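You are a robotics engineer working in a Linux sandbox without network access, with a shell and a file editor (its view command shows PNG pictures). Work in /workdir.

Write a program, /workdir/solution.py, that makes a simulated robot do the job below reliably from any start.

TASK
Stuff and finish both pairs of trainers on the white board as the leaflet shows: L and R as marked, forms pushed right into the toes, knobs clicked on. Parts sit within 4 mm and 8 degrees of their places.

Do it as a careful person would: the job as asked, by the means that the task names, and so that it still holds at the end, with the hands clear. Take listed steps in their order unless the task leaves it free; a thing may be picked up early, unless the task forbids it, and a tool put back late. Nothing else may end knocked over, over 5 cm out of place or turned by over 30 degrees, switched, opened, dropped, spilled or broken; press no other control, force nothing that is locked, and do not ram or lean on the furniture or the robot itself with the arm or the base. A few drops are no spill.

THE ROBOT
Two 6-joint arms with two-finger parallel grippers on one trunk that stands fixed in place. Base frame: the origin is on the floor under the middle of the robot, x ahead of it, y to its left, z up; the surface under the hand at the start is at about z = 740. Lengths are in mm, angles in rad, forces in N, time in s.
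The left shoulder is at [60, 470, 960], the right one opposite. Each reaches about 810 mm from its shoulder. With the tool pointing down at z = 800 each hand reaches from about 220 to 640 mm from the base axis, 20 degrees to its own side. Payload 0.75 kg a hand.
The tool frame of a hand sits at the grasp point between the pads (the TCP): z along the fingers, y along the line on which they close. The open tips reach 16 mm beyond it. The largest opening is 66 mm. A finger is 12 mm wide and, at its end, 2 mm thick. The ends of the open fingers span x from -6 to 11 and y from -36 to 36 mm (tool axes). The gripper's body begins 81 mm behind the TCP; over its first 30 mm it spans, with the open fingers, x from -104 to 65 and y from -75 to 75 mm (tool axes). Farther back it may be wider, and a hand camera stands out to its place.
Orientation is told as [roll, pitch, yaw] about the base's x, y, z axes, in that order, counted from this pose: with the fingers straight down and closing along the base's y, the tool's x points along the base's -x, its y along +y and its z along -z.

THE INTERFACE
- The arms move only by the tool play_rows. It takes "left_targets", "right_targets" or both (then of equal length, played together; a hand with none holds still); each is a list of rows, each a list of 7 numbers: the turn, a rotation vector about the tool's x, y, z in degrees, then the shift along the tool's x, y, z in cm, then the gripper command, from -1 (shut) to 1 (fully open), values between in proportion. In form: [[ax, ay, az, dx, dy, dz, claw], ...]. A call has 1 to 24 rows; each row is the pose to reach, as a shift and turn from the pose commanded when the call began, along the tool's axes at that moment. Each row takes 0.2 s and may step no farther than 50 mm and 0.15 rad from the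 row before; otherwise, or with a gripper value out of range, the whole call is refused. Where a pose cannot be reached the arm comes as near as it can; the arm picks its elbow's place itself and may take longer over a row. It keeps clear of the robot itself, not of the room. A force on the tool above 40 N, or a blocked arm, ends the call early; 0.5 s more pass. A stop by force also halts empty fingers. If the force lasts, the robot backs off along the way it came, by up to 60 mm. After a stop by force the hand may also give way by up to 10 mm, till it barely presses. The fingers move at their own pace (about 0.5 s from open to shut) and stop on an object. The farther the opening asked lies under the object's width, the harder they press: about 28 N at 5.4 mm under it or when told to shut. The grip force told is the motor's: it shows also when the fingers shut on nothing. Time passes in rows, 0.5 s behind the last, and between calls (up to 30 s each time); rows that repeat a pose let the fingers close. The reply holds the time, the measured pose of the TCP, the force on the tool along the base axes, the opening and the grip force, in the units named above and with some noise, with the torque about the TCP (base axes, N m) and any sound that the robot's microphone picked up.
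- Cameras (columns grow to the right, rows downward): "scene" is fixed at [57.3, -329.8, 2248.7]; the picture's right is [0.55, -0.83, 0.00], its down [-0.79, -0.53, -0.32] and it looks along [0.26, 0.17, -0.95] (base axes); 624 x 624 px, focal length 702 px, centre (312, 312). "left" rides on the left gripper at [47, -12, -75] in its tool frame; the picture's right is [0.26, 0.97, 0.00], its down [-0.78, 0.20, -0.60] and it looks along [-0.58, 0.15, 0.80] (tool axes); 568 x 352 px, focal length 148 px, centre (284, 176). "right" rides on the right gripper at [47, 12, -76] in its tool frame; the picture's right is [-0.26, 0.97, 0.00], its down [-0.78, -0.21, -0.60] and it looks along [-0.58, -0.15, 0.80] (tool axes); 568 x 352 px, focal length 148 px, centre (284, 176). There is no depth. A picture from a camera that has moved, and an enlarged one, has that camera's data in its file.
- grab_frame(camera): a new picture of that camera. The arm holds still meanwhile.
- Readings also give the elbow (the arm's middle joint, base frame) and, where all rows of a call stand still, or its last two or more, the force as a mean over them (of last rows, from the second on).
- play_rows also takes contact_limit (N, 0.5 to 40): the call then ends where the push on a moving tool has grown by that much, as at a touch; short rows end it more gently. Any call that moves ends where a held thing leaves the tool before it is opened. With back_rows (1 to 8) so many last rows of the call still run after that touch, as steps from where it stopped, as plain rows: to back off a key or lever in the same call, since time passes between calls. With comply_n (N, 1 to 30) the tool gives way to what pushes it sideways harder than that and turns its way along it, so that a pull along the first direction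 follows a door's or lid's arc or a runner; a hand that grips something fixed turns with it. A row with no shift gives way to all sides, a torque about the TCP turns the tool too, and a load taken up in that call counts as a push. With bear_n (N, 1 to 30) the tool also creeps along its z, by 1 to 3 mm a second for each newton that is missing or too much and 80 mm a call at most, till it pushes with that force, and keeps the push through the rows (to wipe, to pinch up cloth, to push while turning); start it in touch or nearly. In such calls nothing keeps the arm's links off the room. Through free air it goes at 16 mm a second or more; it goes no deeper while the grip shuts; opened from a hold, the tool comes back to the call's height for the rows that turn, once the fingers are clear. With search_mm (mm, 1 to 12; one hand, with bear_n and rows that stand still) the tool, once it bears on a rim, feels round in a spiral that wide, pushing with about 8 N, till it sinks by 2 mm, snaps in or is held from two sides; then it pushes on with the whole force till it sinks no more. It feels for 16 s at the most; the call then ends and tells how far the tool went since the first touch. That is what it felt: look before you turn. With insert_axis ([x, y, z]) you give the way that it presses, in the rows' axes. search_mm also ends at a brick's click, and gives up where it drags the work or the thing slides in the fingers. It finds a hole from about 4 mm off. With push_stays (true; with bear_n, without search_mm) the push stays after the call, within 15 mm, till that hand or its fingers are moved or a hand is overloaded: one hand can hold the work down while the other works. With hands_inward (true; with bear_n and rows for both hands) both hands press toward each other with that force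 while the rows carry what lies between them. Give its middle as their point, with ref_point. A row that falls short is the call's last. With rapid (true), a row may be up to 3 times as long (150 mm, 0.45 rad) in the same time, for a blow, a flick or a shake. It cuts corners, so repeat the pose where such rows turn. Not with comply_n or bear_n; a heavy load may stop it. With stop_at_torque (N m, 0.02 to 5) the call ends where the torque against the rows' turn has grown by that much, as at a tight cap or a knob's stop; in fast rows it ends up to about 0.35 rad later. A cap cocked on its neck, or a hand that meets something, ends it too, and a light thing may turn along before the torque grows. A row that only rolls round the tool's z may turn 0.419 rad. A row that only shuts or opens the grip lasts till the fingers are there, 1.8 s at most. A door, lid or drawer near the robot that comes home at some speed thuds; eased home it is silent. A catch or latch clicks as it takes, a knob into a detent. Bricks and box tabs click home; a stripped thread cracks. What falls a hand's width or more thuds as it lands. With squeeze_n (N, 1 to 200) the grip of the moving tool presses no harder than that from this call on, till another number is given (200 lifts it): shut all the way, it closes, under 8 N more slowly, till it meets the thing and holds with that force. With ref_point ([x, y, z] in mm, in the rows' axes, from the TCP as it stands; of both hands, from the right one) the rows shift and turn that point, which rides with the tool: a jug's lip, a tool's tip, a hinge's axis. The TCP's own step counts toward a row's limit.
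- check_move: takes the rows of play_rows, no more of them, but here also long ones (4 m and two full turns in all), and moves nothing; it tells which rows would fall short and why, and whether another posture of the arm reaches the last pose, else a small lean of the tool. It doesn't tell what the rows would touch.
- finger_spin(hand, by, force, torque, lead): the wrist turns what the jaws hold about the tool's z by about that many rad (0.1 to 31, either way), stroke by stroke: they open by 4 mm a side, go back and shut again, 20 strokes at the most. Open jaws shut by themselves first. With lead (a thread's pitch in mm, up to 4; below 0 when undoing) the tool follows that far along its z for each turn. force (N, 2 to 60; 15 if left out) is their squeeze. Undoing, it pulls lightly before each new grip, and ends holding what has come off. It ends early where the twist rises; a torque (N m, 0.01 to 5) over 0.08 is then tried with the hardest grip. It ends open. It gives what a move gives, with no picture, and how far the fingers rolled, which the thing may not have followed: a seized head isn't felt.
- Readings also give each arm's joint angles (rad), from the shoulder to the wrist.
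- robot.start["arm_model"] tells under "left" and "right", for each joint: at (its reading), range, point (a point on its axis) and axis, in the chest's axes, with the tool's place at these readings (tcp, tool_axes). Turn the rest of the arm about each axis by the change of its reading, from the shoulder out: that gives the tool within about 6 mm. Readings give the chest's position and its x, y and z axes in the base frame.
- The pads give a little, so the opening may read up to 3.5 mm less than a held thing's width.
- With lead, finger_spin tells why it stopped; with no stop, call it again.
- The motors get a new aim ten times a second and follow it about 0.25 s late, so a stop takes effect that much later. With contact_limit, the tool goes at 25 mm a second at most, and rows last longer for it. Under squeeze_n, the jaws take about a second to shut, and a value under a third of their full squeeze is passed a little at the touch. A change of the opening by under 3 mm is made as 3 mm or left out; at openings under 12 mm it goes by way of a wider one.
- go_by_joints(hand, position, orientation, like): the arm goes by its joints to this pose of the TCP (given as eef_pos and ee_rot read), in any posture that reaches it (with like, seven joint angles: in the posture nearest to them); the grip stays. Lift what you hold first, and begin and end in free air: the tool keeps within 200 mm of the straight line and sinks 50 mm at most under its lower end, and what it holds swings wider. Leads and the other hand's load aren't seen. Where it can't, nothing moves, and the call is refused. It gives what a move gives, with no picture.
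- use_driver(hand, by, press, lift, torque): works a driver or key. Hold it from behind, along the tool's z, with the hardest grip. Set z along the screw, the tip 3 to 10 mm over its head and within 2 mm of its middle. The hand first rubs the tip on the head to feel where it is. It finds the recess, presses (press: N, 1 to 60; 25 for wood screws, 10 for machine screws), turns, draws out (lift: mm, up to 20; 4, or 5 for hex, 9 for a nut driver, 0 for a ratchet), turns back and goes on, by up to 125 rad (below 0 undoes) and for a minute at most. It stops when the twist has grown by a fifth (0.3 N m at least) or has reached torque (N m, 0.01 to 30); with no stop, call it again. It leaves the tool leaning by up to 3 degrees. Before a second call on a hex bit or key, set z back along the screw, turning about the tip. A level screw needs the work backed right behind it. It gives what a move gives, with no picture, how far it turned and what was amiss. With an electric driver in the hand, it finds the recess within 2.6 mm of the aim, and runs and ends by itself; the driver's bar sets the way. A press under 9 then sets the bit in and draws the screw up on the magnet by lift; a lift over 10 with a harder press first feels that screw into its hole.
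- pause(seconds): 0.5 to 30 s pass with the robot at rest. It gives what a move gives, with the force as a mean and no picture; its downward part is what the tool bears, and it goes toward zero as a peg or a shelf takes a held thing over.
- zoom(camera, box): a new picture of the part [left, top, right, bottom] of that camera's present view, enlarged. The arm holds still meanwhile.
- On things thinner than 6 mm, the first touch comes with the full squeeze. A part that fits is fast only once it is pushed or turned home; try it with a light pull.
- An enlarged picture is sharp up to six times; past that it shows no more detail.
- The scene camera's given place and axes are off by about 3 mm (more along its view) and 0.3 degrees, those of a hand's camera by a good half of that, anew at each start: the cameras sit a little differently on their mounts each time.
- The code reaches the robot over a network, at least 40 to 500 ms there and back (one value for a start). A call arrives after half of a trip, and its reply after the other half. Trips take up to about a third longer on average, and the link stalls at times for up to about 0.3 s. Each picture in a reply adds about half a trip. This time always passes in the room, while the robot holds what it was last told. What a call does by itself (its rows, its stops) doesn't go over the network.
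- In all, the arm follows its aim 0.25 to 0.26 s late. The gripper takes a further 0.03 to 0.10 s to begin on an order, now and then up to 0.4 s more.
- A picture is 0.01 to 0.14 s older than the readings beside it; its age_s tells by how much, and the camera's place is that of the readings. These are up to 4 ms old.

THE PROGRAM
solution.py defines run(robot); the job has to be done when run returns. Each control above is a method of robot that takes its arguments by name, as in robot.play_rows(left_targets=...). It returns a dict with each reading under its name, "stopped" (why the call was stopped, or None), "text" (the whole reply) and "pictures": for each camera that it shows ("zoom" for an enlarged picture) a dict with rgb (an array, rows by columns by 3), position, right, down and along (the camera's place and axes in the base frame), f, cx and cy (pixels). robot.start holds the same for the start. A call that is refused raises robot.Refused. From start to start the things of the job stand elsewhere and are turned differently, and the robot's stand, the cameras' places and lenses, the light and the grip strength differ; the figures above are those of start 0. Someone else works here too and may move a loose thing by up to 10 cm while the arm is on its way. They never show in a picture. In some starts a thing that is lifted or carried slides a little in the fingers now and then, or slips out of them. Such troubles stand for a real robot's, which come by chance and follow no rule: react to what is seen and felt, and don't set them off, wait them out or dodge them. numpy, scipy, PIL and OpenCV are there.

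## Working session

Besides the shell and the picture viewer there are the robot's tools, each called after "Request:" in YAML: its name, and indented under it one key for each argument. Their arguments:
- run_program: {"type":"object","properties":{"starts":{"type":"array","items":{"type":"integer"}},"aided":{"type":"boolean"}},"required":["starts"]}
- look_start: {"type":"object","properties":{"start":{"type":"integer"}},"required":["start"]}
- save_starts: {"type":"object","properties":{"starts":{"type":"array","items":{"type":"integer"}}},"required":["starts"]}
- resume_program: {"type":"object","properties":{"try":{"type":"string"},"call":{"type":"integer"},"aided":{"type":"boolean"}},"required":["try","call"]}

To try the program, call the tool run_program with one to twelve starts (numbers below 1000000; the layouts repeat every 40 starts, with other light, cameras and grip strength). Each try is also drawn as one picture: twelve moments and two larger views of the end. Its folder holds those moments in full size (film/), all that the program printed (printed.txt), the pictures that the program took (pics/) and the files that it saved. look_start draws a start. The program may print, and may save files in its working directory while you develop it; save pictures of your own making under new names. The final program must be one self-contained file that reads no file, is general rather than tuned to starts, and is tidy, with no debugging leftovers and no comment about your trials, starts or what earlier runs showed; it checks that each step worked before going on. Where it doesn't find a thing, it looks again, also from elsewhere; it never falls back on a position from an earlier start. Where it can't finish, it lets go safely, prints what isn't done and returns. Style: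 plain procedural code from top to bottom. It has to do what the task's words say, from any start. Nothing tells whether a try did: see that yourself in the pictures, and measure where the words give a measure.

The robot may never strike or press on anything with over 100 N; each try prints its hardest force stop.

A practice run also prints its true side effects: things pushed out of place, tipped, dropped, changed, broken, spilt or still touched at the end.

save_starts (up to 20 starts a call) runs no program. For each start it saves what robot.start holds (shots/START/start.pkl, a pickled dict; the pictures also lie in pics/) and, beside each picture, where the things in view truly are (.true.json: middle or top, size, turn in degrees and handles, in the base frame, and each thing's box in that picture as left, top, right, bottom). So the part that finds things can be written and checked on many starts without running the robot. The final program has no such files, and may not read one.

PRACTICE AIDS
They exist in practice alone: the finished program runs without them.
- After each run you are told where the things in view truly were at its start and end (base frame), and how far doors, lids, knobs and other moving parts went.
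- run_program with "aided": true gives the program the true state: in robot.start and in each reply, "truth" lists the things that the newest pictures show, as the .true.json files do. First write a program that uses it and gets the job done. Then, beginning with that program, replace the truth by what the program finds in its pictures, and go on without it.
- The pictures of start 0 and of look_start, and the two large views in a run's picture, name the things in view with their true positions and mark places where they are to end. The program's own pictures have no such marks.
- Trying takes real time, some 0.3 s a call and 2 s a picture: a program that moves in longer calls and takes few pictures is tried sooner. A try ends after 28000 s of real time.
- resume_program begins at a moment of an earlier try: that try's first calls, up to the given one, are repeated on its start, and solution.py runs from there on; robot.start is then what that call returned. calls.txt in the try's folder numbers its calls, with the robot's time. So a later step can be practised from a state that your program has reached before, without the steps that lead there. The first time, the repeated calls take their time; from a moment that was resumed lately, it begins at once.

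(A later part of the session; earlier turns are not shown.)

```bash
cd /workdir; cat bak/src_6/7_go.py; cat bak/src_6/2_arm.py
```

```text
# ---------------------------------------------------------------- going about

def park_angles(hand):
    return inverse(hand, tool([130, -720 * SIDE[hand], 1020], -1.3 * SIDE[hand]))


def travel(hand, end):
    """Go to a posture by a clear route. An empty hand keeps above all that might lie on the table."""
    arm, leg = S.arm[hand], S.arm[hand].leg
    if leg is None:
        path = route(hand, arm.q, end, room_without(floor=100), 66)
    else:
        path = route(hand, arm.q, end, room_without(leg.thing), leg.grips.widths[1],
                     apply(inv(leg.grip), SOLID[leg.thing.kind][::7]), leg.thing.kind == "shoe")
    if path is None:
        raise Trouble("the %s hand has no clear way" % hand)
    follow(hand, path)
    if arm.lost:
        jump(hand, end)


def park(*hands):
    for hand in hands:
        if abs(S.arm[hand].q - park_angles(hand)).max() > 0.1:
            travel(hand, park_angles(hand))


def reach(hand, T, opening=None):
    """Bring a hand to a pose in free air, with the other one out of the way. The fingers widen only there."""
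    arm = S.arm[hand]
    park(*SIDE.keys() - {hand})
    if opening is not None:
        arm.claw = min(arm.claw, opening / 33 - 1)
    travel(hand, joints_for(hand, T))
    if opening is not None and arm.claw < opening / 33 - 1:
        set_claw(hand, opening)


def calibrate(hand):
    """Learn the arm's errors by looking at the empty board from several postures."""
    arm, middle = S.arm[hand], apply(S.board, [-30, -40 * SIDE[hand], TOP])
    way, room = bearing(hand, middle), room_without(floor=100)
    for aside, lean, roll in np.array([(0, 35, 0), (55, 35, -10), (0, 12, 70), (-55, 35, 10), (-35, 45, -50), (30, 45, 70),
                                       (0, 15, -30), (-30, 25, 0), (30, 25, 0), (0, 20, 30), (-70, 25, 0), (70, 25, 0)]) * DEG:
        T = tool(middle, way + aside, lean, roll) @ shift(z=-165 / np.cos(lean) ** 0.7)
        T = shift(*-max(norm(wrist(hand, T)) - 580, 0) * np.array([np.cos(way), np.sin(way), 0])) @ T
        if len(arm.sightings) < 7 and np.isfinite(strain(hand, T[None])) and hand_clearance(room, hand, T, 66) >= 15:
            reach(hand, T)
            view = look(hand, box_corners(S.board, (-130, -205, 0), (130, 205, 20)))
            sight_board(hand, view, (0.14, 0.07, 0.04, 0.03, 0)[min(len(arm.sightings), 4)])
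    if len(arm.sightings) < 4:
        raise Trouble("the %s camera does not find the board" % hand)


# ---------------------------------------------------------------- keeping track of things

def all_found():
    return not any(lacking(kind) for kind in ("shoe", "form", "knob", "ring", "card"))


def lose(thing):
    """Give up the known place of a loose thing."""
    if not thing.knob:
        forget(thing)
    S.missed_at = thing.pose[:3, 3]


def go_to_look(poses, costs=0.0):
    """Bring the open hand that gets there best to one of the poses. Gives that hand, or None."""
    room = room_without(floor=100)
    costs = costs + np.array([strain(hand, poses[None]) + crowding(hand_clearance(room, hand, poses, 66) - 5) for hand in SIDE])
    if not np.isfinite(costs.min()):
        return None
    side, k = np.unravel_index(costs.argmin(), costs.shape)
    reach(list(SIDE)[side], poses[k], 66)
    return list(SIDE)[side]


def look_from_above(spot):
    """A view of the table around a spot, or None."""
    hand = go_to_look(flat(*spot[:2], np.arange(24) * np.pi / 12) @ tool((-130, 0, 230), 0.0, -10 * DEG))
    return hand and look(hand, box_corners(flat(*spot[:2]), (-120, -120, 0), (120, 120, 40)))


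def survey():
    """Find what is lacking: in the scene camera's view, then from above where that view is hidden or it was missed."""
    clear_hands()
    view = look_over_table()
    for thing in [t for t in S.things if not t.placed]:
        fit = refine([view], thing, thing.pose)
        if fit.shown > 30 and fit.share < 0.35:
            lose(thing)
    find_loose(view)
    spots = apply(S.board, grid((-170, -30, 90), np.arange(-520, 521, 130), [0]))
    seen = [in_view(view, *pixels(view, spot + block((-60, -60, 5), (60, 60, 5), 15))).mean() for spot in spots]
    far = 0.003 * spots[:, 0] if S.missed_at is None else 0.01 * norm(spots - S.missed_at)
    for spot in spots[np.argsort(seen + far)]:
        view = None if all_found() else look_from_above(spot)
        if view is not None:
            find_loose(view)


def sight(hand, thing, radius=7):
    """Measure a thing anew with the hand's camera. Tells whether it was there."""
    region = box_corners(thing.pose, (-10, -25, 55), (85, 25, 75)) if thing.kind == "shoe" else solid_of(thing)
    view = look(hand, np.vstack([region + 15, region - 15]))
    leg = S.arm[hand].leg
    if leg is not None:
        hide(view, apply(where(hand) @ inv(leg.grip), SOLID[leg.thing.kind] * 1.05))
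    return locate(view, thing, radius) or locate(view, thing, 18)


def confirm(hand, thing):
    if not sight(hand, thing):
        lose(thing)
        raise Trouble("the %s is not where it was" % name_of(thing))


# ---------------------------------------------------------------- picking up and setting down

def go_over(leg):
    """Hover over the thing and check where it is."""
    reach(leg.hand, shift(z=HOVER) @ leg.thing.pose @ leg.grip, leg.grips.opening)
    confirm(leg.hand, leg.thing)


def holds(leg):
    return leg.grips.widths[0] < S.arm[leg.hand].width < leg.grips.widths[1]


def check_hold(leg):
    if not holds(leg):
        raise Trouble("the %s is not held well" % name_of(leg.thing))


def measure_grip(leg):
    """Correct the grip by how the held thing shows in the hand's camera."""
    hand, thing = leg.hand, leg.thing
    T = where(hand) @ inv(leg.grip)
    view = look(hand, apply(T, np.vstack([SOLID[thing.kind] + 12, SOLID[thing.kind] - 12])))
    fit = align([view], lambda view, T: edges_of(thing, view, T), T, [0.06] * 3 + [3] * 3, (16, 11, 8, 5, 4, 3), view.hand[:3, 3])
    if fits(fit):
        leg.origin, leg.grip = leg.origin @ inv(T) @ fit.pose, inv(fit.pose) @ view.hand


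def come_down(hand, T):
    glide(hand, shift(z=12) @ T)
    settle(hand, shift(z=12) @ T)
    glide(hand, T, step=5)


def take(leg, lift=HOVER):
    """Grip the thing that the hand hovers over and lift it."""
    hand, thing, arm = leg.hand, leg.thing, S.arm[leg.hand]
    T = thing.pose @ leg.grip
    come_down(hand, T)
    settle(hand, T, 2.2, 3)
    miss = (inv(T) @ where(hand))[:3, 3]
    if norm(miss) > 5:
        raise Trouble("something keeps the hand from the %s" % name_of(thing))
    leg.grip, leg.origin, arm.leg = leg.grip @ shift(miss[0], 0, miss[2]), thing.pose, leg
    set_claw(hand, 0)
    if not holds(leg):
        let_go(leg, thing.pose, shift(z=HOVER) @ thing.pose)
        raise Trouble("the fingers miss the %s" % name_of(thing))
    arm.load = float(thing.kind == "shoe")
    glide(hand, shift(z=min(lift, 20)) @ T, step=6)
    glide(hand, shift(z=lift) @ T)
    check_hold(leg)


def fetch(leg):
    """Pick the thing up and carry it to the start of its path."""
    take(leg)
    reach(leg.hand, leg.path[0] @ leg.grip)
    check_hold(leg)


def let_go(leg, T, away):
    """Open the fingers on the thing at pose T and withdraw to where it would have the pose away."""
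    hand, arm = leg.hand, S.arm[leg.hand]
    leg.thing.pose, arm.leg, arm.load = T, None, 0.0
    set_claw(hand, leg.grips.parting)
    for _ in range(4):
        if arm.width < leg.grips.parting - 3:
            # The fingers have spread against something and would take it along.
            set_claw(hand, leg.grips.widths[0])
            glide(hand, shift(z=4) @ where(hand))
            set_claw(hand, leg.grips.parting)
    glide(hand, away @ leg.grip, step=9)


def set_down(leg, T):
    come_down(leg.hand, T @ leg.grip)
    S.arm[leg.hand].load = 0.0
    settle(leg.hand, T @ leg.grip, 1.0, 3)
    let_go(leg, T, shift(z=HOVER) @ T)


def advance(leg):
    """Do one leg. Tells whether the thing now hangs over its goal."""
    if leg is None:
        raise Trouble("no grip and no way are free")
    go_over(leg)
    fetch(leg)
    if not leg.last:
        set_down(leg, leg.path[-1])
    return leg.last


def shift_to(thing, places, grips=None):
    """Do one leg toward one of the places on the table. Tells whether the thing has been set down there."""
    leg = plan(thing, places, grips=grips) if places else None
    if advance(leg):
        set_down(leg, leg.path[-1])
        confirm(leg.hand, thing)
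    return leg.last


def seek(leg, end, depth):
    """Lower the held thing by depth to its end pose, trying around where it snags. Gives the hand's pose there or None."""
    hand, angle = leg.hand, np.arange(19) * 2.4
    for aside in shift(*(1.5 * np.sqrt(np.arange(19)) * [np.cos(angle), np.sin(angle)])):
        T = aside @ end @ leg.grip
        if holds(leg) and allowed(joints_for(hand, np.array([shift(z=depth) @ T, T])), 0.01).all():
            glide(hand, shift(z=depth) @ T, step=8)
            settle(hand, shift(z=depth) @ T, 1.0)
            press(hand, shift(z=-1.5) @ T, step=3)
            if holds(leg) and where(hand)[2, 3] < T[2, 3] + 3:
                return T
    return None


def lower_into(leg, end, rim):
    """Lower the held thing from just over a rim to its end pose. Gives the hand's pose there."""
    T = seek(leg, end, rim + 4 - apply(end, SOLID[leg.thing.kind])[:, 2].min())
    if T is None:
        raise Trouble("the %s does not go in" % name_of(leg.thing))
    return T


def put_back(leg):
    """Return the held thing to where it was taken."""
    over = shift(z=HOVER) @ leg.origin
    reach(leg.hand, over @ leg.grip)
    if leg.thing.kind == "card" and seek(leg, leg.origin, 19) is not None:
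        let_go(leg, leg.origin, over)
    else:
        set_down(leg, leg.origin)


def clear_hands():
    """Leave nothing in the hands and take them out of the way."""
    for arm in S.arm.values():
        if arm.leg is not None and arm.width > 4:
            put_back(arm.leg)
        elif arm.leg is not None:
            lose(arm.leg.thing)
            arm.leg, arm.load = None, 0.0
    park(*SIDE)
    return True


# ---------------------------------------------------------------- true hand poses
# Each arm's errors are 18 numbers: joint offsets, the base's pose and the camera's seat.

ERROR_SIZE = np.r_[np.array([1.0, 0.6, 0.6, 2.5, 2.5, 2.5]) * DEG,
                   np.full(3, 0.25 * DEG), np.full(3, 6.0), np.full(3, 0.15 * DEG), np.full(3, 2.0)]


def true_tool(hand, q, errors=None):
    e = S.arm[hand].errors if errors is None else errors
    return nudge(e[6:12], shoulder(hand)) @ forward(hand, q + e[:6])


def true_seat(hand, errors=None):
    e = S.arm[hand].errors if errors is None else errors
    return nudge(e[12:], S.arm[hand].seat[:3, 3]) @ S.arm[hand].seat


def joints_for(hand, T):
    """The joint readings at which the hand truly has pose T."""
    e = S.arm[hand].errors
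    return inverse(hand, inv(nudge(e[6:12], shoulder(hand))) @ T) - e[:6]


def take_readings(reply):
    for hand, arm in S.arm.items():
        R = Rotation.from_euler("xyz", reply[hand + "_ee_rot"]).as_matrix() @ DOWN
        arm.read = pose(R, reply[hand + "_eef_pos"])
        rounded, exact = np.delete(reply[hand + "_joint angles"], 2), inverse(hand, arm.read)
        arm.q = exact if abs(exact - rounded).max() < 0.01 else rounded
        arm.width = reply[hand + "_gripper_width"]
    S.snapped |= "snap" in reply["text"] or "click" in reply["text"]


def where(hand):
    return true_tool(hand, S.arm[hand].q)


def fit_errors(hand):
    """Fit the arm's errors to every sighting of the board."""
    arm = S.arm[hand]

    def misfit(x):
        e = x * ERROR_SIZE
        seat = true_seat(hand, e)
        out = [x]
        for q, seen, weight in arm.sightings:
            C = true_tool(hand, q, e) @ seat
            out.append(weight @ np.r_[rotvec(C @ inv(seen)), C[:3, 3] - seen[:3, 3]])
        return np.concatenate(out)

    arm.errors = least_squares(misfit, arm.errors / ERROR_SIZE, loss="soft_l1", f_scale=2, max_nfev=12).x * ERROR_SIZE


# ---------------------------------------------------------------- moving
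# A joint stops short of its command by its friction and the arm's weight, so every row leads it by that much.

LEVER = np.array([650, 650, 450, 150, 200, 20])
SIX = np.arange(6)


def leads(hand, q):
    """How far each joint's command has to be ahead of it, for a falling and for a rising angle."""
    upper, fore = (ry(q[1]) @ UPPER)[0] / 300, np.sin(q[1] + q[2])
    out = (rz(-SIDE[hand] * q[0]) @ forward(hand, q)[:3, 2])[0]
    load = S.arm[hand].load * np.array([upper + fore + 0.7 * out, fore + 0.7 * out])
    return np.array([[-2.6, -9.6 - 28 * upper - 16.3 * fore - 4.8 * out - 2.5 * load[0],
                      -4.3 - 11.2 * fore - 3 * out - 2.5 * load[1], -2.9, -3.9, -1.9],
                     [2.8, 0.5 - 7.5 * upper - 0.5 * load[0], -1.7 + 2.3 * fore + 3 * out - 0.5 * load[1],
                      2.2, 4.7, 3.3]]) / 1000


def lose_commands():
    """After a stop, both arms are commanded to where they stand, which is known only roughly."""
    for arm in S.arm.values():
        arm.aim, arm.command, arm.lost = arm.q, arm.read, True


def play(hand, commands, **options):
    """Play commanded joint angles as rows."""
    arm = S.arm[hand]
    poses, last = [], arm.command
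    for q in commands:
        T = forward(hand, q)
        n = int(max(apart(T, last) / 49, norm(rotvec(inv(last) @ T)) / 0.147)) + 1
        poses += [between(last, T, (i + 1) / n) for i in range(n)]
        last = T
    for i in range(0, len(poses), 24):
        steps = [inv(arm.command) @ T for T in poses[i:i + 24]]
        rows = [np.r_[rotvec(D) / DEG, D[:3, 3] / 10, arm.claw].tolist() for D in steps]
        reply = S.robot.play_rows(**{hand + "_targets": rows}, **options)
        take_readings(reply)
        if reply["stopped"] or "out of reach" in reply["text"]:
            lose_commands()
            raise Trouble("the %s arm was stopped: %s" % (hand, reply["stopped"] or "out of reach"))
        arm.command = poses[i:i + 24][-1]
    arm.aim = commands[-1]


def follow(hand, path, **options):
    """Move through joint angles, leading each joint by its friction."""
    arm = S.arm[hand]
    lead, turned, commands = np.clip(arm.aim - arm.q, *leads(hand, arm.q)), arm.q.copy(), []
    for q in path:
        going = abs(q - turned) * LEVER > 0.35
        lead = np.where(going, leads(hand, q)[(q > turned).astype(int), SIX], lead)
        turned = np.where(going, q, turned)
        commands.append(turned + lead)
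    play(hand, commands + commands[-1:], **options)


def glide(hand, *poses, step=12.0):
    """Move the hand along straight lines through the poses."""
    line = [where(hand)]
    for B in poses:
        A = line[-1]
        n = int(max(apart(A, B) / step, norm(rotvec(inv(A) @ B)) / min(0.11, step / 150))) + 1
        line += [between(A, B, (i + 1) / n) for i in range(n)]
    path = joints_for(hand, np.array(line))
    if not allowed(path[1:], 0.02).all() or abs(np.diff(path, axis=0)).max() > 0.6:
        raise Trouble("a pose is out of the %s arm's reach" % hand)
    follow(hand, np.clip(path[1:], LOW, HIGH))


def press(hand, *poses, step):
    """Glide where the hand is meant to meet something. The caller checks how far it got."""
    try:
        glide(hand, *poses, step=step)
    except Trouble as trouble:
        print("While pressing,", trouble)


def settle(hand, T, within=1.5, tries=4):
    """Work off what is left between the hand and pose T, in free air."""
    trim = np.zeros(3)
    for i in range(tries):
        miss = T[:3, 3] - where(hand)[:3, 3]
        if norm(miss) < within:
            break
        trim += 0.5 * np.clip(miss, -4, 4) * (i > 0)
        glide(hand, shift(*trim) @ T)


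def set_claw(hand, width, **options):
    """Open or shut the fingers to a width, the arm keeping still."""
    arm = S.arm[hand]
    arm.claw = float(np.clip(width / 33 - 1, -1, 1))
    play(hand, [arm.aim] * 3, **options)


def jump(hand, q):
    """Go by the joints in free air, which also makes the commanded pose known again."""
    arm = S.arm[hand]
    aim = q + leads(hand, q)[(q > arm.q).astype(int), SIX]
    T = forward(hand, aim)
    reply = S.robot.go_by_joints(hand=hand, position=T[:3, 3].tolist(), like=np.insert(aim, 2, 0).tolist(),
                                 orientation=Rotation.from_matrix(T[:3, :3] @ DOWN).as_euler("xyz").tolist())
    take_readings(reply)
    arm.aim, arm.command, arm.lost = aim, T, False
    if reply["stopped"]:
        lose_commands()


def start_arms(robot):
    S.robot, S.snapped = robot, False
    S.arm = {hand: SimpleNamespace(errors=np.zeros(18), load=0.0, claw=1.0, sightings=[], leg=None)
             for hand in SIDE}
    take_readings(robot.start)
    for hand, arm in S.arm.items():
        arm.seat = inv(arm.read) @ camera_pose(robot.start["pictures"][hand])
    lose_commands()
```

```bash
cd /workdir; cat bak/src_6/4_things.py
```

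```text
# ---------------------------------------------------------------- the things
# Each kind has a solid (points on its surface) and a model that gives its edges for a view.

POST = np.array([41.4, 0, 77.6])
DISC = pose(ry(0.23), (79.6, 0, 53.9))
LABEL = np.array([-14.2, 0, 71.5])
LACES = (((16, 24, 63.2), (15.9, 14.4, 66.8), (13.8, 1.8, 68.9), (9.3, -14.7, 69.1), (6, -27, 63.9)),
         ((5.9, 27, 63.9), (4.1, 15.7, 68.6), (-0.3, -3.7, 70), (-2.6, -15.3, 69.4), (-4.1, -27, 64.3)),
         ((36.5, 11, 65.2), (30.8, 24.6, 62.4), (25.4, 29.2, 61.2), (14.7, 31.6, 61.4), (4.9, 31.6, 64.2)))
KNOB_ON = 68.0
CARD_IN_STAND = 5.0


def block(low, high, step=2.0):
    return grid(*[np.linspace(a, b, int((b - a) / step) + 2) for a, b in zip(low, high)])


def drum(radius, height, centre=(0, 0, 0), hole=0.0):
    r, a, z = grid(np.linspace(hole, radius, 8), np.arange(48) * np.pi / 24, (0, height)).T
    return np.c_[r * np.cos(a), r * np.sin(a), z] + centre


def shoe_solid():
    stations = [-105, -100, -90, -75, -55, -30, -10, 20, 45, 77, 97, 107, 111]
    x, u = grid(np.arange(-105, 111.1, 2), np.linspace(-1, 1, 41)).T
    y = u * np.interp(x, stations, [2, 15, 27, 35, 37.5, 35, 33.5, 38, 40, 35, 24, 14, 2])
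    z = np.interp(x, stations, [40, 70, 81, 77, 65, 64, 72, 68, 63, 54, 46, 38, 30]) * (1 - 0.4 * u ** 12)
    collar = (x < -18) & (np.minimum((x + 45) / 44, 0) ** 2 + (y / 30) ** 2 < 1)
    return np.vstack([np.c_[x, y, np.where(collar, 19, z)], np.c_[x, y, 0 * z],
                      block((-111, -7, 90), (-96, 7, 94)), drum(10.3, 15.6, POST - [0, 0, 15.6])])


def form_solid():
    stations = [-51, -40, -25, -10, 5, 20, 32, 42, 48, 51]
    x, a = grid(np.r_[np.arange(-51, 44, 2.5), 44:51.1], np.linspace(0, np.pi, 41)).T
    w = np.interp(x, stations, [17.6, 20.9, 25.2, 27.4, 27.5, 25.9, 22.8, 17.4, 10, 1.5])
    h = np.interp(x, stations, [31, 33, 31.5, 28.8, 24.7, 20, 15, 10, 7, 6.5])
    return np.vstack([np.c_[x, (w - 1) * np.sign(np.cos(a)) * abs(np.cos(a)) ** 0.5, 6.3 + (h - 6.3) * np.sin(a) ** 3],
                      np.c_[x, w * np.cos(a), 0 * x], np.c_[x, w * np.sign(np.cos(a)), 0 * x + 5]])


SOLID = {"shoe": shoe_solid(), "form": form_solid(), "knob": np.vstack([drum(13.3, 9.8), drum(12, 11.4)]),
         "ring": drum(13.2, 14, hole=7), "card": block((-1.5, -25, 0), (1.5, 25, 75))}
STAND = np.vstack([block((-18, -32, 0), (18, 32, 4)), block((-7, -30, 4), (7, 30, 19))]) - [0, 0, CARD_IN_STAND]


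def outline(view, T, points, sign=1, channel=LIGHT):
    """The edges where a convex solid ends in a view."""
    uv = pixels(view, apply(T, points))[0].astype(np.float32)
    ring = cv2.convexHull(uv, returnPoints=False)[::-sign, 0]
    ring = np.r_[ring, ring[0]]
    along = np.r_[0, np.cumsum(norm(np.diff(uv[ring], axis=0)))]
    return chain(resample(points[ring], along, np.linspace(0, along[-1], 65)), 1e3, channel)


def unhidden(view, T, edges, solid):
    """The edges that a convex part of the same thing does not cover."""
    hull = cv2.convexHull(pixels(view, apply(T, solid))[0].astype(np.float32))
    return edges[[cv2.pointPolygonTest(hull, tuple(uv), False) < 0 for uv in pixels(view, apply(T, edges[:, :3]))[0]]]


def lace_edges():
    """Both sides of the light laces and of the cord around the tongue."""
    middle = np.vstack([chain(np.array(lace) * [1, side, 1], 9) for lace in LACES for side in (1, -1)])
    across = np.c_[0.6 * np.cross([0, 0, 1], middle[:, 3:6]), np.zeros((len(middle), 4))]
    return np.vstack([middle + across, (middle - across) * [1, 1, 1, -1, -1, -1, 1]])


SHOE_MARKS = np.vstack([lace_edges(), polygon(rectangle(*LABEL[:2], 3.25, 6), LABEL[2], 2, -1, BLUE)])


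def shoe_edges(shoe, view, T):
    aside = {"L": -1.6, "R": 1.6}.get(shoe.side, 0)
    marks = np.vstack([moved(shift(y=aside) @ DISC, circle(np.zeros(3), 10.1, 32, -1)), SHOE_MARKS])
    if shoe.knob:
        knob = SOLID["knob"] + [POST[0], 0, KNOB_ON]
        return np.vstack([unhidden(view, T, marks, 1.15 * knob - 0.15 * POST), outline(view, T, knob, -1)[::2]])
    return np.vstack([unhidden(view, T, marks, drum(12, 16, POST - [0, 0, 16])),
                      circle(POST, 5.86, 24, -1, RED), circle(POST, 2.3, 8, 1, RED)])


def form_depth(view, shoe):
    """How far forward the form lies in a shoe, by the arch of its back; None if that does not show."""
    half = np.array([(16.3, 1.5), (13.6, 13), (11.3, 21), (9.1, 26), (6.5, 28.4)])
    arch = chain(np.c_[np.full(10, -50.5), np.r_[half, half[::-1] * [-1, 1]]], 2.0)
    poses = shoe.pose @ shift(*grid(np.arange(25, 54), np.arange(-8, 9), [19]).T)
    fit = align([view], lambda *_: arch, poses[rate(view, arch, poses, 3).argmax()], [1e-4] * 3 + [3, 3, 0.01], (7, 5, 4, 4))
    return (inv(shoe.pose) @ fit.pose)[0, 3] if fits(fit) else None


def edges_of(thing, view, T):
    if thing.kind == "shoe":
        return shoe_edges(thing, view, T)
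    if thing.kind == "knob":
        top = circle([0, 0, 11.3], 12.0, 48, -1)
        near = top[:, :2] @ apply(inv(T), view.place[:3, 3])[:2] > 0
        return top if fineness(view, T[:3, 3]) < 3 else np.vstack([outline(view, T, SOLID["knob"], -1), top[near]])
    if thing.kind == "card":
        edges = outline(view, T, grid((-1.5, 1.5), (-25, 25), (0, 75)), -1, WARM)
        return edges[apply(T, edges[:, :3])[:, 2] > ground(T[:3, 3]) + 22]
    if thing.colour == "orange":
        edges = outline(view, T, SOLID["ring"], -1, WARM)
        return np.vstack([edges[edges[:, 2] > 13], circle([0, 0, 14], 4.8, 16, 1, WARM)])
    return outline(view, T, SOLID[thing.kind])


def new_thing(kind, T, colour=None):
    return SimpleNamespace(kind=kind, pose=T, colour=colour, side=None, knob=False, placed=False, deeper=0.0)


def known(kind, colour=None, side=None):
    return [t for t in S.things if t.kind == kind and colour in (None, t.colour) and side in (None, t.side)]


def lacking(kind, colour=None):
    """Whether there is one more such thing than is known."""
    fitted = {"form": len(S.stuffed), "knob": sum(shoe.knob for shoe in known("shoe"))}.get(kind, 0)
    return len(known(kind, colour)) + fitted < (1 if colour else {"ring": 2, "card": 1}.get(kind, 4))


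def add_thing(view, thing):
    S.things.append(thing)
    hide(view, solid_of(thing))


def forget(thing):
    S.things = [other for other in S.things if other is not thing]


def name_of(thing):
    return " ".join(word for word in (thing.colour, thing.side, thing.kind) if word)


def slot_pose():
    return S.board @ shift(SLOT, 0, BOARD_TOP)


def card_in_mouth(tip, back):
    """The card in the mouth of the slot, tipped about a lower corner and leaning back by so many degrees."""
    side, depth = np.copysign(1, tip), min(12 - 0.4 * abs(tip), 2 + 60 / max(back, 1))
    corner = S.board @ shift(SLOT + depth * np.tan(back * DEG) / 2, 0.1 * tip - 25 * side, SLOT_TOP - depth)
    return corner @ pose(rx(tip * DEG) @ ry(-back * DEG)) @ shift(y=25 * side)


def in_stand(thing):
    return thing.kind == "card" and norm((thing.pose - slot_pose())[:2, 3]) > 25


def solid_of(thing):
    """The thing's surface in the base frame, with a shoe's knob or the card's stand."""
    parts = [SOLID[thing.kind]] + [SOLID["knob"] + [POST[0], 0, KNOB_ON]] * thing.knob + [STAND] * int(in_stand(thing))
    return apply(thing.pose, np.vstack(parts))


# ---------------------------------------------------------------- finding things

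def fineness(view, p):
    """Pixels to a mm at a point."""
    return view.f / max(pixels(view, p)[1], 20)


def search(view, thing, radius, turn):
    """The thing's best rough pose within a radius and a turn of the pose that it is taken to have."""
    step = max(radius / 6, 1.0)
    steps = np.arange(-radius, radius + 0.1, step)
    slides = shift(*grid(steps, steps).T)
    pivot = apply(thing.pose, POST * (thing.kind == "shoe"))
    blur, found = int(np.clip(0.7 * step * fineness(view, pivot), 1.5, 8)), []
    for yaw in np.linspace(-turn, turn, 2 * int(turn / (0.05 if thing.kind == "shoe" else 0.1)) + 1):
        T = nudge(np.r_[0, 0, yaw, 0, 0, 0], pivot) @ thing.pose
        rating = rate(view, edges_of(thing, view, T), slides @ T, blur)
        found.append((rating.max(), slides[rating.argmax()] @ T))
    return max(found, key=lambda f: f[0])[1]


def refine(views, thing, T, tilt=0.001, rise=0.1, slide=5.0):
    """Fit the thing's edges from a rough pose."""
    pivot = apply(T, POST * (thing.kind == "shoe"))
    first = np.clip(3.5 * fineness(views[0], pivot), 4, 16)
    turn = 1e-4 if thing.kind in ("knob", "ring") else 0.1
    return align(views, lambda view, T: edges_of(thing, view, T), T, [tilt, tilt, turn, slide, slide, rise],
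                 np.round(np.geomspace(first, max(2, first / 3.5), 5)), pivot)


def fits(fit):
    return fit.share > 0.55 and fit.met >= 22


def match_card(view, card, radius, turn):
    """The card's best fit. It can lean in its stand and in the slot, and hang in the mouth of the slot."""
    if in_stand(card):
        upright = flat(*card.pose[:2, 3], heading(card.pose), ground(card.pose[:3, 3]) + CARD_IN_STAND)
        down, starts = search(view, new_thing("card", upright), radius, turn), []
    else:
        down, starts = slot_pose(), [card.pose, *[card_in_mouth(*way) for way in grid((-12, -4, 4, 12), (10, 20, 30))]]
    starts += [down @ pose(ry(lean * DEG)) for lean in (0, -4.5, 4.5)]
    return max((refine([view], card, T, 0.05, 2) for T in starts), key=lambda fit: fit.met)


def locate(view, thing, radius):
    """Correct a thing's pose from a view. A shoe's marks tell whether it is tilted or rides on a rim."""
    shoe, turn = thing.kind == "shoe", 0.02 * radius * (thing.kind not in ("knob", "ring"))
    if thing.kind == "card":
        fit = match_card(view, thing, radius, turn)
    else:
        fit = refine([view], thing, search(view, thing, radius, turn), *((0.05, 4) if shoe else (0.004, 0.3)))
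    if fits(fit) and (thing.kind == "card" or shoe and not sits_level(fit.pose)):
        thing.pose = fit.pose
    elif fits(fit):
        level = flat(*fit.pose[:2, 3], heading(fit.pose), ground(fit.pose[:3, 3]) if shoe else thing.pose[2, 3])
        thing.pose = refine([view], thing, level, 1e-4, 0.01).pose
    return fits(fit)


def sits_level(T):
    return T[2, 2] > np.cos(1.5 * DEG) and abs(T[2, 3] - ground(T[:3, 3])) < 2.2


def colours_at(view, points):
    uv, depth = pixels(view, points)
    u, v = np.clip(uv, 0, view.size - 1).round().astype(int).T
    return view.rgb[v, u][in_view(view, uv, depth)]


def shades(rgb, table):
    """How much each pixel has of the colours that tell the things apart, from 0 to 1."""
    r, g, b = np.moveaxis(rgb / table + 0.03, -1, 0)
    warm, reddish = (r - b) / (r + b), (r - g) / (r + g)
    levels = dict(black=-1.25 * np.log(np.maximum(r, b)) * (g < 1.5 * r), orange=np.minimum(warm - 0.2, reddish - 0.14) / 0.08 * (r > 0.5),
                  yellow=np.minimum(warm - 0.2, 0.17 - reddish) / 0.08 * (r > 0.4), red=(reddish - 0.1) / 0.25,
                  blue=((b - g) / (b + g) - 0.08) / 0.15, white=0.4 + 0.6 * np.log(np.minimum(g, b)))
    return {name: np.clip(level, 0, 1) for name, level in levels.items()}


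def table_colour(view):
    points = apply(S.board, grid(np.arange(-225, 120, 10), np.arange(-560, 561, 10), [0]))
    rgb = colours_at(view, points[(abs(points - S.board[:3, 3])[:, :2] > [135, 210]).any(1)])
    grey = rgb[np.ptp(rgb, axis=1) < 0.3 * rgb.max(1)]
    return np.percentile(grey, 70, axis=0) if len(grey) else np.full(3, 128.0)


def round_mean(level, inner, outer):
    r = norm(grid(np.arange(-outer, outer + 1), np.arange(-outer, outer + 1))).reshape(2 * outer + 1, -1)
    ring = ((r >= inner) & (r <= outer)).astype(np.float32)
    return cv2.filter2D(level.astype(np.float32), -1, ring / ring.sum())


def seeds(view, table, height, colour, inside, outside, least):
    """Places on the table where a ring of a colour at some height stands out from the ring around it, best first."""
    rgb, valid, points = from_above(view, S.board @ shift(30, 0, height), (270, 620), 1.0)
    level = shades(rgb, table)[colour] * valid
    score = round_mean(level, *inside) - round_mean(level, *outside)
    peaks = (score > least) & (score == cv2.dilate(score, np.ones((25, 25)))) & valid
    kept = []
    for p in points[peaks][np.argsort(-score[peaks])]:
        if len(kept) < 12 and all(norm(p - other) > 18 for other in kept):
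            kept.append(p)
    return kept


def ground(p):
    """The height on which a small thing would lie at a place."""
    x, y, _ = apply(inv(S.board), p)
    in_bay = np.hypot(max(abs(x) - 68, 0), min(abs(y - np.array(BAY_Y)))) < 42
    return TABLE + (0 if abs(x) > 128 or abs(y) > 202 else BAY_FLOOR if in_bay else BOARD_TOP)


def on_ground(view, seed, height):
    """Slide a seed along its ray to that height over the ground, and give the ground there."""
    eye = view.place[:3, 3]
    z = ground(eye + (seed - eye) * (eye[2] - TABLE - BAY_FLOOR - height) / (eye[2] - seed[2]))
    return *(eye + (seed - eye) * (eye[2] - z - height) / (eye[2] - seed[2]))[:2], z


def share_of(view, table, colour, points):
    rgb = colours_at(view, points)
    return shades(rgb, table)[colour].mean() if len(rgb) else 0.0


def read_side(view, T):
    """The letter on a shoe's disc, or None if it is not clear."""
    scores = {}
    for side, aside in (("L", -1.6), ("R", 1.6)):
        rgb, _, _ = from_above(view, T @ shift(y=aside) @ DISC, (8, 8), 0.25)
        drawing = np.ones((53, 53), np.float32)
        for i, xy in enumerate(GLYPH[side]):
            cv2.fillPoly(drawing, [np.round(26 - 1.32 * xy[:, ::-1]).astype(np.int32)], i)
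        drawing = cv2.GaussianBlur(drawing, (0, 0), 2)[:, 4:-4]
        scores[side] = cv2.matchTemplate(np.ascontiguousarray(rgb[..., 1]), drawing, cv2.TM_CCOEFF_NORMED).max()
    return max(scores, key=scores.get) if abs(scores["L"] - scores["R"]) > 0.15 else None


def find_shoes(view, table):
    for seed in seeds(view, table, POST[2], "red", (3, 5), (7, 9), 0.3):
        x, y, z = on_ground(view, seed, POST[2])
        poses = flat(x, y, np.arange(90) * np.pi / 45, z) @ shift(-POST[0])
        marks = [share_of(view, table, "white", apply(T @ DISC, drum(9, 0)[-96::4]))
                 + share_of(view, table, "blue", apply(T, LABEL + block((-2, -4, 0), (2, 4, 0)))) for T in poses]
        shoe = new_thing("shoe", poses[np.argmax(marks)])
        rough, doubt = search(view, shoe, 3, 0.1), (0.01, 1)
        if refine([view], shoe, rough, *doubt).share < 0.7:
            doubt = (0.15, 8)
        fit = refine([view], shoe, rough, *doubt)
        if fit.share > 0.6 and fit.met > 35:
            vamp = apply(fit.pose, grid((58, 64, 70), (-18, -14, 14, 18), [54]))
            shoe.colour = "orange" if share_of(view, table, "orange", vamp) > 0.6 else "black"
            shoe.side = read_side(view, fit.pose)
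            shoe.pose = refine([view], shoe, fit.pose, *doubt).pose
            if shoe.side and not known("shoe", shoe.colour, shoe.side):
                add_thing(view, shoe)


# kind, colour, height of the spot, rings inside and outside, least contrast, search radius and turn
SPOTS = (("card", "yellow", 50, (0, 8), (40, 42), 0.1, 30, np.pi / 2),
         ("form", "black", 15, (0, 22), (58, 60), 0.3, 24, np.pi),
         ("ring", "orange", 8, (6, 11), (22, 24), 0.4, 8, 0),
         ("ring", "black", 8, (6, 11), (22, 24), 0.2, 8, 0),
         ("knob", "white", 11.5, (0, 10), (14, 16), 0.06, 4, 0))


def looks_right(view, table, thing, fit, colour):
    """Whether a fitted thing shows its edges and its colour."""
    points = SOLID[thing.kind] * [0.8, 0.8, 1]
    top = apply(fit.pose, points[points[:, 2] > 0.7 * points[:, 2].max() - 15 * (thing.kind == "form")])
    share = share_of(view, table, colour, top)
    return fits(fit) and share > (0.3 if colour in ("white", "black") else 0.5)


def find_loose(view):
    """Add the things that are lacking and show in a view."""
    table = table_colour(view)
    for thing in S.things:
        hide(view, solid_of(thing))
    if lacking("shoe"):
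        find_shoes(view, table)
    for points in fixtures():
        hide(view, points)
    for kind, colour, height, inside, outside, least, radius, turn in SPOTS:
        own_colour = colour if kind == "ring" else None
        for seed in seeds(view, table, height, colour, inside, outside, least) if lacking(kind, own_colour) else []:
            if not lacking(kind, own_colour) or not in_view(view, *pixels(view, seed)):
                continue
            x, y, z = on_ground(view, seed, height)
            thing = new_thing(kind, flat(x, y, 0, z + CARD_IN_STAND * (kind == "card")), own_colour)
            fit = refine([view], thing, search(view, thing, radius, turn))
            if kind == "form":
                thing.pose = fit.pose @ pose(rz(np.pi))
                fit = max(fit, refine([view], thing, search(view, thing, 12, 0.2)), key=lambda f: f.met)
            if kind == "card" and not fits(fit):
                thing.pose = fit.pose
                fit = match_card(view, thing, 8, 0.2)
            if looks_right(view, table, thing, fit, colour):
                thing.pose = fit.pose
                add_thing(view, thing)


def fixtures():
    """The leaflet, the slot and the bays' colour patches, which are not to be taken for loose things."""
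    return [apply(S.board, points) for points in (
        np.vstack([grid([135], (-320, 320), [0]), grid((260, 360), (-320, 320), (0, 290))]),
        grid((110, 128), (-32, 32), (16, 32)), *[grid((-60, -8), (y - 16, y + 16), [FLOOR]) for y in BAY_Y])]
```

```bash
cd /workdir; cat exp/job.py; cat dev_tail.py; cat j.sh k.sh n.sh build.sh t85.py; python3 t85.py 066 -s
```

```text
# full job with logging; RESUME = (run, checkpoint) continues from a checkpoint
def nearest_truth(kind, p):
    name = {'shoe': 'trainer'}.get(kind, kind)
    ts = truths(name) if S.robot.truth else []
    return min(ts, key=lambda t: norm(np.array(t['centre']) - p)) if ts else None
MID = dict(shoe=47, form=16, knob=5.75, ring=7, card=37.5, stand=9)
def vs_truth(kind, T):
    p = apply(T, [0, 0, MID[kind]]); t = nearest_truth(kind, p)
    if t is None: return ''
    c = np.array(t['centre']) + OFF
    yaw = wrap(heading(T) - (t['yaw'] + 90) * DEG) / DEG
    if kind == 'card': yaw = (yaw + 90) % 180 - 90
    return 'truth-me %s' % np.round(c - p, 1) + (' yaw %.1f' % -yaw if kind in ('shoe', 'form', 'card') else '') + ' tilt %d/%d' % (t['tilt'], np.arccos(min(1, T[2, 2])) / DEG)
def rel(T):
    D = inv(S.board) @ T
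    return '(%.1f %.1f %.1f @%.1f)' % (*D[:3, 3], heading(D) / DEG)
OFF = np.zeros(3)
def wrapped(name, after=None, before=None):
    f = globals()[name]
    def g(*a, **k):
        if before: before(*a)
        out = f(*a, **k)
        if after: after(out, *a)
        return out
    g.__name__ = name
    globals()[name] = g
LAST = {}; MOVES = open('moves.pkl', 'wb')
def in_shoe(shoe):
    if not S.robot.truth: return ''
    s = nearest_truth('shoe', shoe.pose[:3, 3] + [0, 0, 47]); f = nearest_truth('form', apply(shoe.pose, [10, 0, 35]))
    if s is None: return ''
    out = 'shoe %s tilt %d' % (rel(shift(*OFF) @ true_pose(s)), s['tilt'])
    if f is not None:
        c = apply(inv(true_pose(s)), f['centre'])
        if norm(c) < 120 and abs(c[1]) < 40: c[1] += {'L': -0.7, 'R': 0.7}[shoe.side]; out += ' form %s yaw %.0f tilt %d' % (np.round(c, 1), wrap((f['yaw'] - s['yaw']) * DEG) / DEG, f['tilt'])
    return out
BY_TRUTH = True
def true_form(shoe):
    if not S.robot.truth: return None
    s = nearest_truth('shoe', shoe.pose[:3, 3] + [0, 0, 47]); f = nearest_truth('form', apply(shoe.pose, [10, 0, 35]))
    if s is None or f is None: return None
    F = shift(y=-0.7 * OUTWARD[shoe.side]) @ inv(true_pose(s)) @ true_pose(f)
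    return F if norm(F[:2, 3]) < 70 else None
def peek(hand, tag):
    if AIDED: keep(look(hand, box_corners(where(hand), (-50, -55, -10), (50, 55, 60))), tag)
def set_off():
    global OFF
    d = [apply(t.pose, [0, 0, MID[t.kind]]) - nearest_truth(t.kind, t.pose[:3, 3])['centre'] for t in S.things if t.kind in ('knob', 'ring', 'form')] if S.robot.truth else []
    if d and not hasattr(S, 'off'): S.off = np.r_[np.median(d, 0)[:2], 0]
    OFF = getattr(S, 'off', OFF)
def tcard():
    t = truths('card') if S.robot.truth else []; t = [x for x in t if 'stand' not in x['name']]
    return '%s tilt %d yaw %d' % (apply(inv(S.board), np.array(t[0]['centre']) + OFF).round(1), t[0]['tilt'], t[0]['yaw']) if t else 'unseen'
def cstate(T):
    D = inv(S.board) @ T; z = D[:3, 2]
    return '%s tip %.1f back %.1f yaw %.1f' % (apply(D, [0, 0, 37.5]).round(1), np.arcsin(z[1]) / DEG, -np.arcsin(z[0]) / DEG, (heading(D) / DEG + 90) % 180 - 90)
def instrument():
    wrapped('fingers_into', lambda o, *a: LAST.update(hand=o[0]))
    wrapped('fingertip', lambda p, hand, shoe: LAST.setdefault('tips', []).append('%.0f,%.0f,%.0f' % tuple(p)))
    wrapped('push_form', lambda o, b: log('  pushed', o, ' '.join(LAST.pop('tips', []))))
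    wrapped('look', lambda v, *a: LAST.update(view=v))
    wrapped('align', lambda f, *a: LAST.update(al=f))
    def after_depth(d, v, shoe):
        v.thing = pickle.loads(pickle.dumps(shoe)); keep(v, 'arch'); log('  RESULT seen', d and round(d, 1), '%d/%d' % (LAST['al'].met, LAST['al'].shown), in_shoe(shoe))
    wrapped('form_depth', after_depth)
    global form_in
    real_form_in = form_in
    def form_in(v, shoe):
        v.thing = pickle.loads(pickle.dumps(shoe)); keep(v, 'collar'); F = real_form_in(v, shoe); G = true_form(shoe)
        log('  COLLAR', F is not None and '%.1f %.1f %.1f' % (*F[:2, 3], heading(F) / DEG), in_shoe(shoe))
        return G if BY_TRUTH else F
    wrapped('steering', lambda o, *a: log('  steering %.1f %.1f' % o, ' '.join(LAST.pop('tips', []))))

    wrapped('look_over_table', lambda v: keep(v, 'table'))
    wrapped('refine', lambda f, *a: LAST.update(fit=f))
    wrapped('calibrate', lambda o, h: log('cal', h, len(S.arm[h].sightings), np.round([norm((true_tool(h, q) @ true_seat(h))[:3, 3] - seen[:3, 3]) for q, seen, w in S.arm[h].sightings], 1)))
    def after_survey(o):
        if AIDED: look('scene'); set_off()
        log('survey', all_found(), rel(np.eye(4)), ' '.join(name_of(t).replace(' ', '_') + rel(t.pose) for t in S.things) if not all_found() else '', 'off', OFF)
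    wrapped('survey', after_survey)
    wrapped('look_from_above', lambda v, spot: (log('lookout', spot, v is not None), v is not None and keep(v, 'lookout')))
    def after_sight(ok, hand, thing, *a):
        v, f = LAST['view'], LAST['fit']; v.thing = pickle.loads(pickle.dumps(thing)); v.before = LAST['pose']; v.board = S.board; keep(v, 'sight_' + thing.kind)
        log('  sight', name_of(thing), ok, '%d/%d' % (f.met, f.shown), rel(thing.pose), 'moved %s' % np.round((thing.pose - LAST['pose'])[:2, 3], 1), vs_truth(thing.kind, thing.pose))
    wrapped('sight', after_sight, lambda hand, thing, *a: LAST.update(pose=thing.pose))
    wrapped('go_over', before=lambda leg: log(' leg', name_of(leg.thing), 'cost %.1f' % leg.cost, leg.hand, int(np.argmin(abs(leg.grips.poses - leg.grip).sum((1, 2)))), 'to', rel(leg.path[-1]), '' if leg.last else 'REGRIP'))
    def held(leg, tag):
        peek(leg.hand, tag); log('  ' + tag, 'width', S.arm[leg.hand].width, 'q', S.arm[leg.hand].q, vs_truth(leg.thing.kind, where(leg.hand) @ inv(leg.grip)) if AIDED else '')
    wrapped('fetch', lambda o, leg: held(leg, 'held'))
    wrapped('seek', lambda T, leg, b, d: (log('  seek FAILED') if T is None else log('  seek aside', np.round((T - b @ leg.grip)[:2, 3], 1), 'lag %.1f' % (where(leg.hand) - T)[2, 3]), held(leg, 'in')))
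    wrapped('let_go', before=lambda leg, T, away: log('  let go', diff(where(leg.hand), T @ leg.grip), S.arm[leg.hand].width))
    def after_drag(o, b):
        tips = ' '.join(LAST.pop('tips', []))
        if AIDED: steering(LAST['hand'], shoe_of(b))
        log('  dragged', tips, in_shoe(shoe_of(b)))
    wrapped('drag_form', after_drag)
    wrapped('plan_fingers', lambda o, *a: log('  fingers', '%.1f' % o[0], o[1]))
    def after_tip(p, hand, shoe):
        peek(hand, 'tip'); log('  tip', np.round(p, 1), in_shoe(shoe))
    wrapped('come_down', lambda o, hand, T: LAST.update(down=T))
    wrapped('take', before=lambda leg, *a: LAST.update(leg=leg))
    def rec_before(hand, path, *a): LAST['mv'] = dict(hand=hand, q0=S.arm[hand].q.copy(), aim0=S.arm[hand].aim.copy(), path=np.array(path), load=S.arm[hand].load, who=[f.name for f in traceback.extract_stack()[-8:-2] if f.name != 'g'], call=S.robot.n, clock=S.robot.clock)
    def rec_after(o, hand, path, *a): pickle.dump(dict(LAST['mv'], q=S.arm[hand].q, aim=S.arm[hand].aim, F=S.robot.last.get(hand + '_ft_force'), w=S.arm[hand].width), MOVES); MOVES.flush()
    wrapped('follow', rec_after, rec_before)
    wrapped('survey', before=lambda: log('RECOVER', *[h + ' ' + diff(where(h), LAST['down']) for h in SIDE if 'down' in LAST and apart(where(h), LAST['down']) < 40]))
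    wrapped('measure_grip', lambda o, leg: (keep(LAST['view'], 'grip'), log('  grip', '%d/%d' % (LAST['al'].met, LAST['al'].shown), diff(inv(leg.grip), inv(LAST['grip'])))), lambda leg: LAST.update(grip=leg.grip))
    wrapped('lower_into', before=lambda leg, end, rim: leg.thing.kind == 'card' and log('  card to', cstate(end), 'q', joints_for(leg.hand, end @ leg.grip)))
    wrapped('match_card', lambda f, *a: (LAST.update(fit=f), log('  card seen', cstate(f.pose), '| truth', tcard())))
    wrapped('nudge_card', before=lambda c: log('  NUDGE'))
    global print
    print = lambda *a: (log(*a), _print(*a))
def experiment(robot):
    global AIDED
    AIDED = bool(robot.start.get('truth')) or RESUME is not None and FORCE_AIDED
    if RESUME:
        restore(robot, '/workdir/runs/%s/ck_%02d.pkl' % RESUME); first = RESUME[1]; set_off(); S.missed_at = getattr(S, 'missed_at', None)
        S.stand_was = getattr(S, 'stand_was', None); S.things = [t for t in S.things if t.kind != 'stand']
        for t in S.things: t.deeper = getattr(t, 'deeper', 0.0)
    else:
        start_arms(Counter(robot)); start_cameras(); S.things = []; S.stuffed = set(); S.missed_at = S.stand_was = None; first = 0
    instrument()
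    if 'trial' in globals(): return trial()
    steps = list_steps()
    for i in range(first, min(len(steps), STOP)):
        if i > first: checkpoint('%02d' % i)
        log('STEP', i, steps[i][1].__name__, steps[i][2:], 'cpu %.0f' % time.process_time())
        ok = persist(*steps[i][1:])
        if AIDED and steps[i][1].__name__ in ('put_form', 'click_knob'):
            keep(look('scene', box_corners(bay_pose(steps[i][2]), (-120, -60, 0), (120, 60, 90))), 'after'); log('  AFTER', in_shoe(shoe_of(steps[i][2])))
        if not ok:
            print('FAILED at', i, steps[i][0]); break
    persist(clear_hands)
    keep(look('scene', box_corners(S.board, (-150, -220, 0), (150, 220, 90))), 'end')
    if AIDED:
        for t in known('shoe'): log('END', name_of(t), in_shoe(t))
        for t in S.robot.truth:
            if t['name'].split()[-1] in ('knob', 'ring', 'card'): log('END', t['name'], rel(shift(*OFF) @ true_pose(t)), t['tilt'])

def state(hand, shoe):
    F = np.round(S.robot.last.get(hand + '_ft_force', 0))
    peek(hand, 'tip'); t1 = S.robot.truth
    s = shift(*OFF) @ true_pose(nearest_truth('shoe', shoe.pose[:3, 3] + [0, 0, 47]))
    tg = [t for t in t1 if 'tongue' in t['name'] and norm(np.array(t['centre']) - apply(s, [2, 0, 65])) < 40]
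    return 'F %s tip %s true %s tongue %s %s' % (F, np.round(fingertip(hand, shoe), 1), np.round((inv(s) @ where(hand) @ TIP)[:3, 3], 1), [x for k, x in tg[0].items() if k in TONGUE_KEYS] if tg else '?', in_shoe(shoe))
TONGUE_KEYS = ('now',)


# ================================================================ DEV ONLY
import pickle, time, traceback, os, glob
np.set_printoptions(precision=2, suppress=True, linewidth=180)
_LOG = open('log.txt', 'w'); _print = print
def log(*a):
    _print('[%d]' % getattr(S.robot, 'n', 0), *a, file=_LOG); _LOG.flush()
def show(T):
    return '(%.1f %.1f %.1f | %s)' % (*T[:3, 3], np.round(Rotation.from_matrix(T[:3, :3]).as_euler('xyz', degrees=True), 1))
def diff(A, B):
    return 'dp %s dr %s' % (np.round(A[:3, 3] - B[:3, 3], 1), np.round(rotvec(A @ inv(B)) / DEG, 1))
class Counter:
    def __init__(self, robot, n=0):
        self.r, self.n, self.start, self.Refused, self.truth, self.clock = robot, n, robot.start, robot.Refused, robot.start.get('truth'), 0
        self.last = robot.start
    def __getattr__(self, name):
        f = getattr(self.r, name)
        def call(**k):
            self.n += 1
            out = f(**k)
            if out.get('truth'): self.truth = out['truth']
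            self.clock = out.get('clock', self.clock); self.last = out if 'left_ft_force' in out else self.last
            return out
        return call
def checkpoint(name):
    d = {k: v for k, v in vars(S).items() if k not in ('robot', 'whole')}; d['whole'] = {n: SimpleNamespace(**{**vars(v), 'rgb': None, 'channels': None, 'free': None}) for n, v in S.whole.items()}
    pickle.dump((S.robot.n, d), open('ck_%s.pkl' % name, 'wb'))
    log('CHECKPOINT', name, 'call', S.robot.n, 'clock', S.robot.clock)
def restore(robot, path):
    n, d = pickle.load(open(path, 'rb'))
    vars(S).update(d); S.robot = Counter(robot, n)
    for a in S.arm.values(): a.load = getattr(a, 'load', 0)
KEPT = []
def keep(view, tag=''):
    v = {k: x for k, x in vars(view).items() if k not in ('channels', 'rgb', 'blurred')}
    v['rgb'] = np.clip(view.rgb, 0, 255).astype(np.uint8); v['tag'] = tag; v['call'] = S.robot.n; v['truth'] = S.robot.truth
    pickle.dump(v, open('v%04d_%s.pkl' % (S.robot.n, tag), 'wb'))
    return view
def true_pose(t):
    return flat(*t['centre'][:2], (t['yaw'] + 90) * DEG, t['foot_top_z'][0])
def truths(name):
    return [t for t in S.robot.truth if t['name'].endswith(name)]
def run(robot):
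    try:
        experiment(robot)
    except BaseException:
        _print(traceback.format_exc(), file=_LOG); _LOG.flush()
        _print(traceback.format_exc()[-300:])

#!/bin/bash
# ./j.sh [STOP] [RUN STEP] : development build of the whole job
cd /workdir
if [ -n "$2" ]; then R="('$2', $3)"; grep "CHECKPOINT $(printf %02d $3) " runs/$2/log.txt; else R=None; fi
(echo "RESUME = $R; STOP = ${1:-99}; FORCE_AIDED = True"; cat exp/job.py) > /tmp/e.py; ./build.sh /tmp/e.py
#!/bin/bash
# ./k.sh NAME RUN STEP : job harness + exp/NAME.py (defines trial()) from a checkpoint
cd /workdir
grep "CHECKPOINT $(printf %02d $3) " runs/$2/log.txt
(echo "RESUME = ('$2', $3); STOP = 99; FORCE_AIDED = True"; cat exp/job.py exp/$1.py) > /tmp/e.py; ./build.sh /tmp/e.py
#!/bin/bash
# ./n.sh NAME : job harness + exp/NAME.py (defines trial()) from the start
cd /workdir
(echo "RESUME = None; STOP = 99; FORCE_AIDED = True"; cat exp/job.py exp/$1.py) > /tmp/e.py; ./build.sh /tmp/e.py
#!/bin/bash
# ./build.sh exp/NAME.py -> solution.py (development build);  ./build.sh -> final build
cd /workdir
if [ -n "$1" ]; then cat src/*.py dev_tail.py "$1" > solution.py; else cat src/*.py > solution.py; fi
python3 -m py_compile solution.py && wc -l solution.py
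import re,glob,sys,numpy as np
"form states per bay, outer side positive"
for d in sorted(glob.glob('runs/%s_*'%sys.argv[1])):
    bay=None; rows={}
    for l in open(d+'/log.txt'):
        m=re.search(r'STEP \d+ (\w+) \((\d)',l)
        if m: st,bay=m.group(1),int(m.group(2))
        if bay is None or st not in('put_form','drag_form','push_form'): continue
        r=rows.setdefault(bay,[]); sg=1 if bay%2==0 else -1
        m=re.search(r'(COLLAR|RESULT).*form \[\s*(\S+)\s+(\S+)\s+(\S+)\s*\] yaw (\S+)',l)
        if m:
            x,y,z,w=map(float,m.groups()[1:]); y*=sg; w*=sg
            r.append('%s(%.0f %.0f %.0f)'%(m.group(1)[0].strip('C'),x,y+0,w+0))
        m=re.search(r'steering (\S+) (\S+)',l)
        if m and '-s' in sys.argv: r.append('%+.0f'%(sg*float(m.group(2))))
        m=re.search(r'fingers (\S+) (\w)',l)
        if m and not any(t[0]=='f' for t in r): r.append('f%s%s'%(m.group(1),m.group(2)))
    for b,r in rows.items(): print(d[-2:],b,''.join(r[:22]).replace('-0 ','0 ').replace('-0)','0)'))
41 0 f0.0lR(47 0 0)
41 1 f0.0lR(47 0 1)
41 2 f0.0rR(45 0 2)
41 3 f0.0rR(47 -1 -6)
42 0 f0.0lR(47 0 -1)
42 1 f0.0lR(46 1 1)
42 2 f0.0lR(49 -3 -1)
42 3 f0.0rR(48 -2 -2)
43 0 f0.1lR(46 -3 -3)
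43 1 f0.0lR(46 0 1)R(47 -1 1)
43 2 f0.3rR(47 0 -2)
43 3 f0.0rR(48 -2 -4)
45 0 f0.0lR(49 -2 -2)
45 1 f0.0lR(47 0 1)
45 2 f0.0rR(48 -3 -1)
45 3 f0.0rR(47 -3 -2)
46 0 f0.0lR(47 -6 -1)
46 1 f1.7lR(47 -1 4)R(47 -2 4)
46 2 f0.0rR(46 -1 3)
46 3 f0.0rR(48 -1 -5)
50 0 f0.0lR(48 -2 -1)
50 1 f0.0lR(46 0 1)
50 2 f0.0lR(49 -3 -2)
50 3 f0.0rR(46 -1 -4)
52 0 f0.0lR(49 -2 -2)
52 1 f0.0lR(45 1 1)
52 2 f0.0rR(47 -4 -1)R(48 -4 -2)
52 3 f0.3rR(46 -6 0)
53 0 f0.0lR(48 -2 -4)
53 1 f0.0lR(45 0 2)
53 2 f0.0lR(46 -3 -4)
53 3 f0.3rR(47 -1 1)
54 0 f0.0lR(48 -3 -1)
54 1 f1.6lR(27 -1 13)R(47 -1 3)
54 2 f0.0rR(47 -1 2)
54 3 f0.0rR(48 0 -6)
56 0 f0.0lR(47 -1 0)
56 1 f1.5lR(48 0 -4)
56 2 f0.0rR(46 1 1)R(46 2 1)R(47 -1 1)
56 3 f0.0rR(46 -5 -1)
57 0 f0.0lR(48 -1 -2)
57 1 f0.0lR(45 0 2)
57 2 f0.0rR(48 -5 -2)R(48 -3 -3)
57 3 f0.0rR(48 -2 -6)
58 0 f0.0lR(48 -3 -2)
58 1 f0.0lR(47 0 0)R(47 -1 1)
58 2 f0.5rR(46 2 2)
58 3 f0.0rR(46 -3 -4)
```

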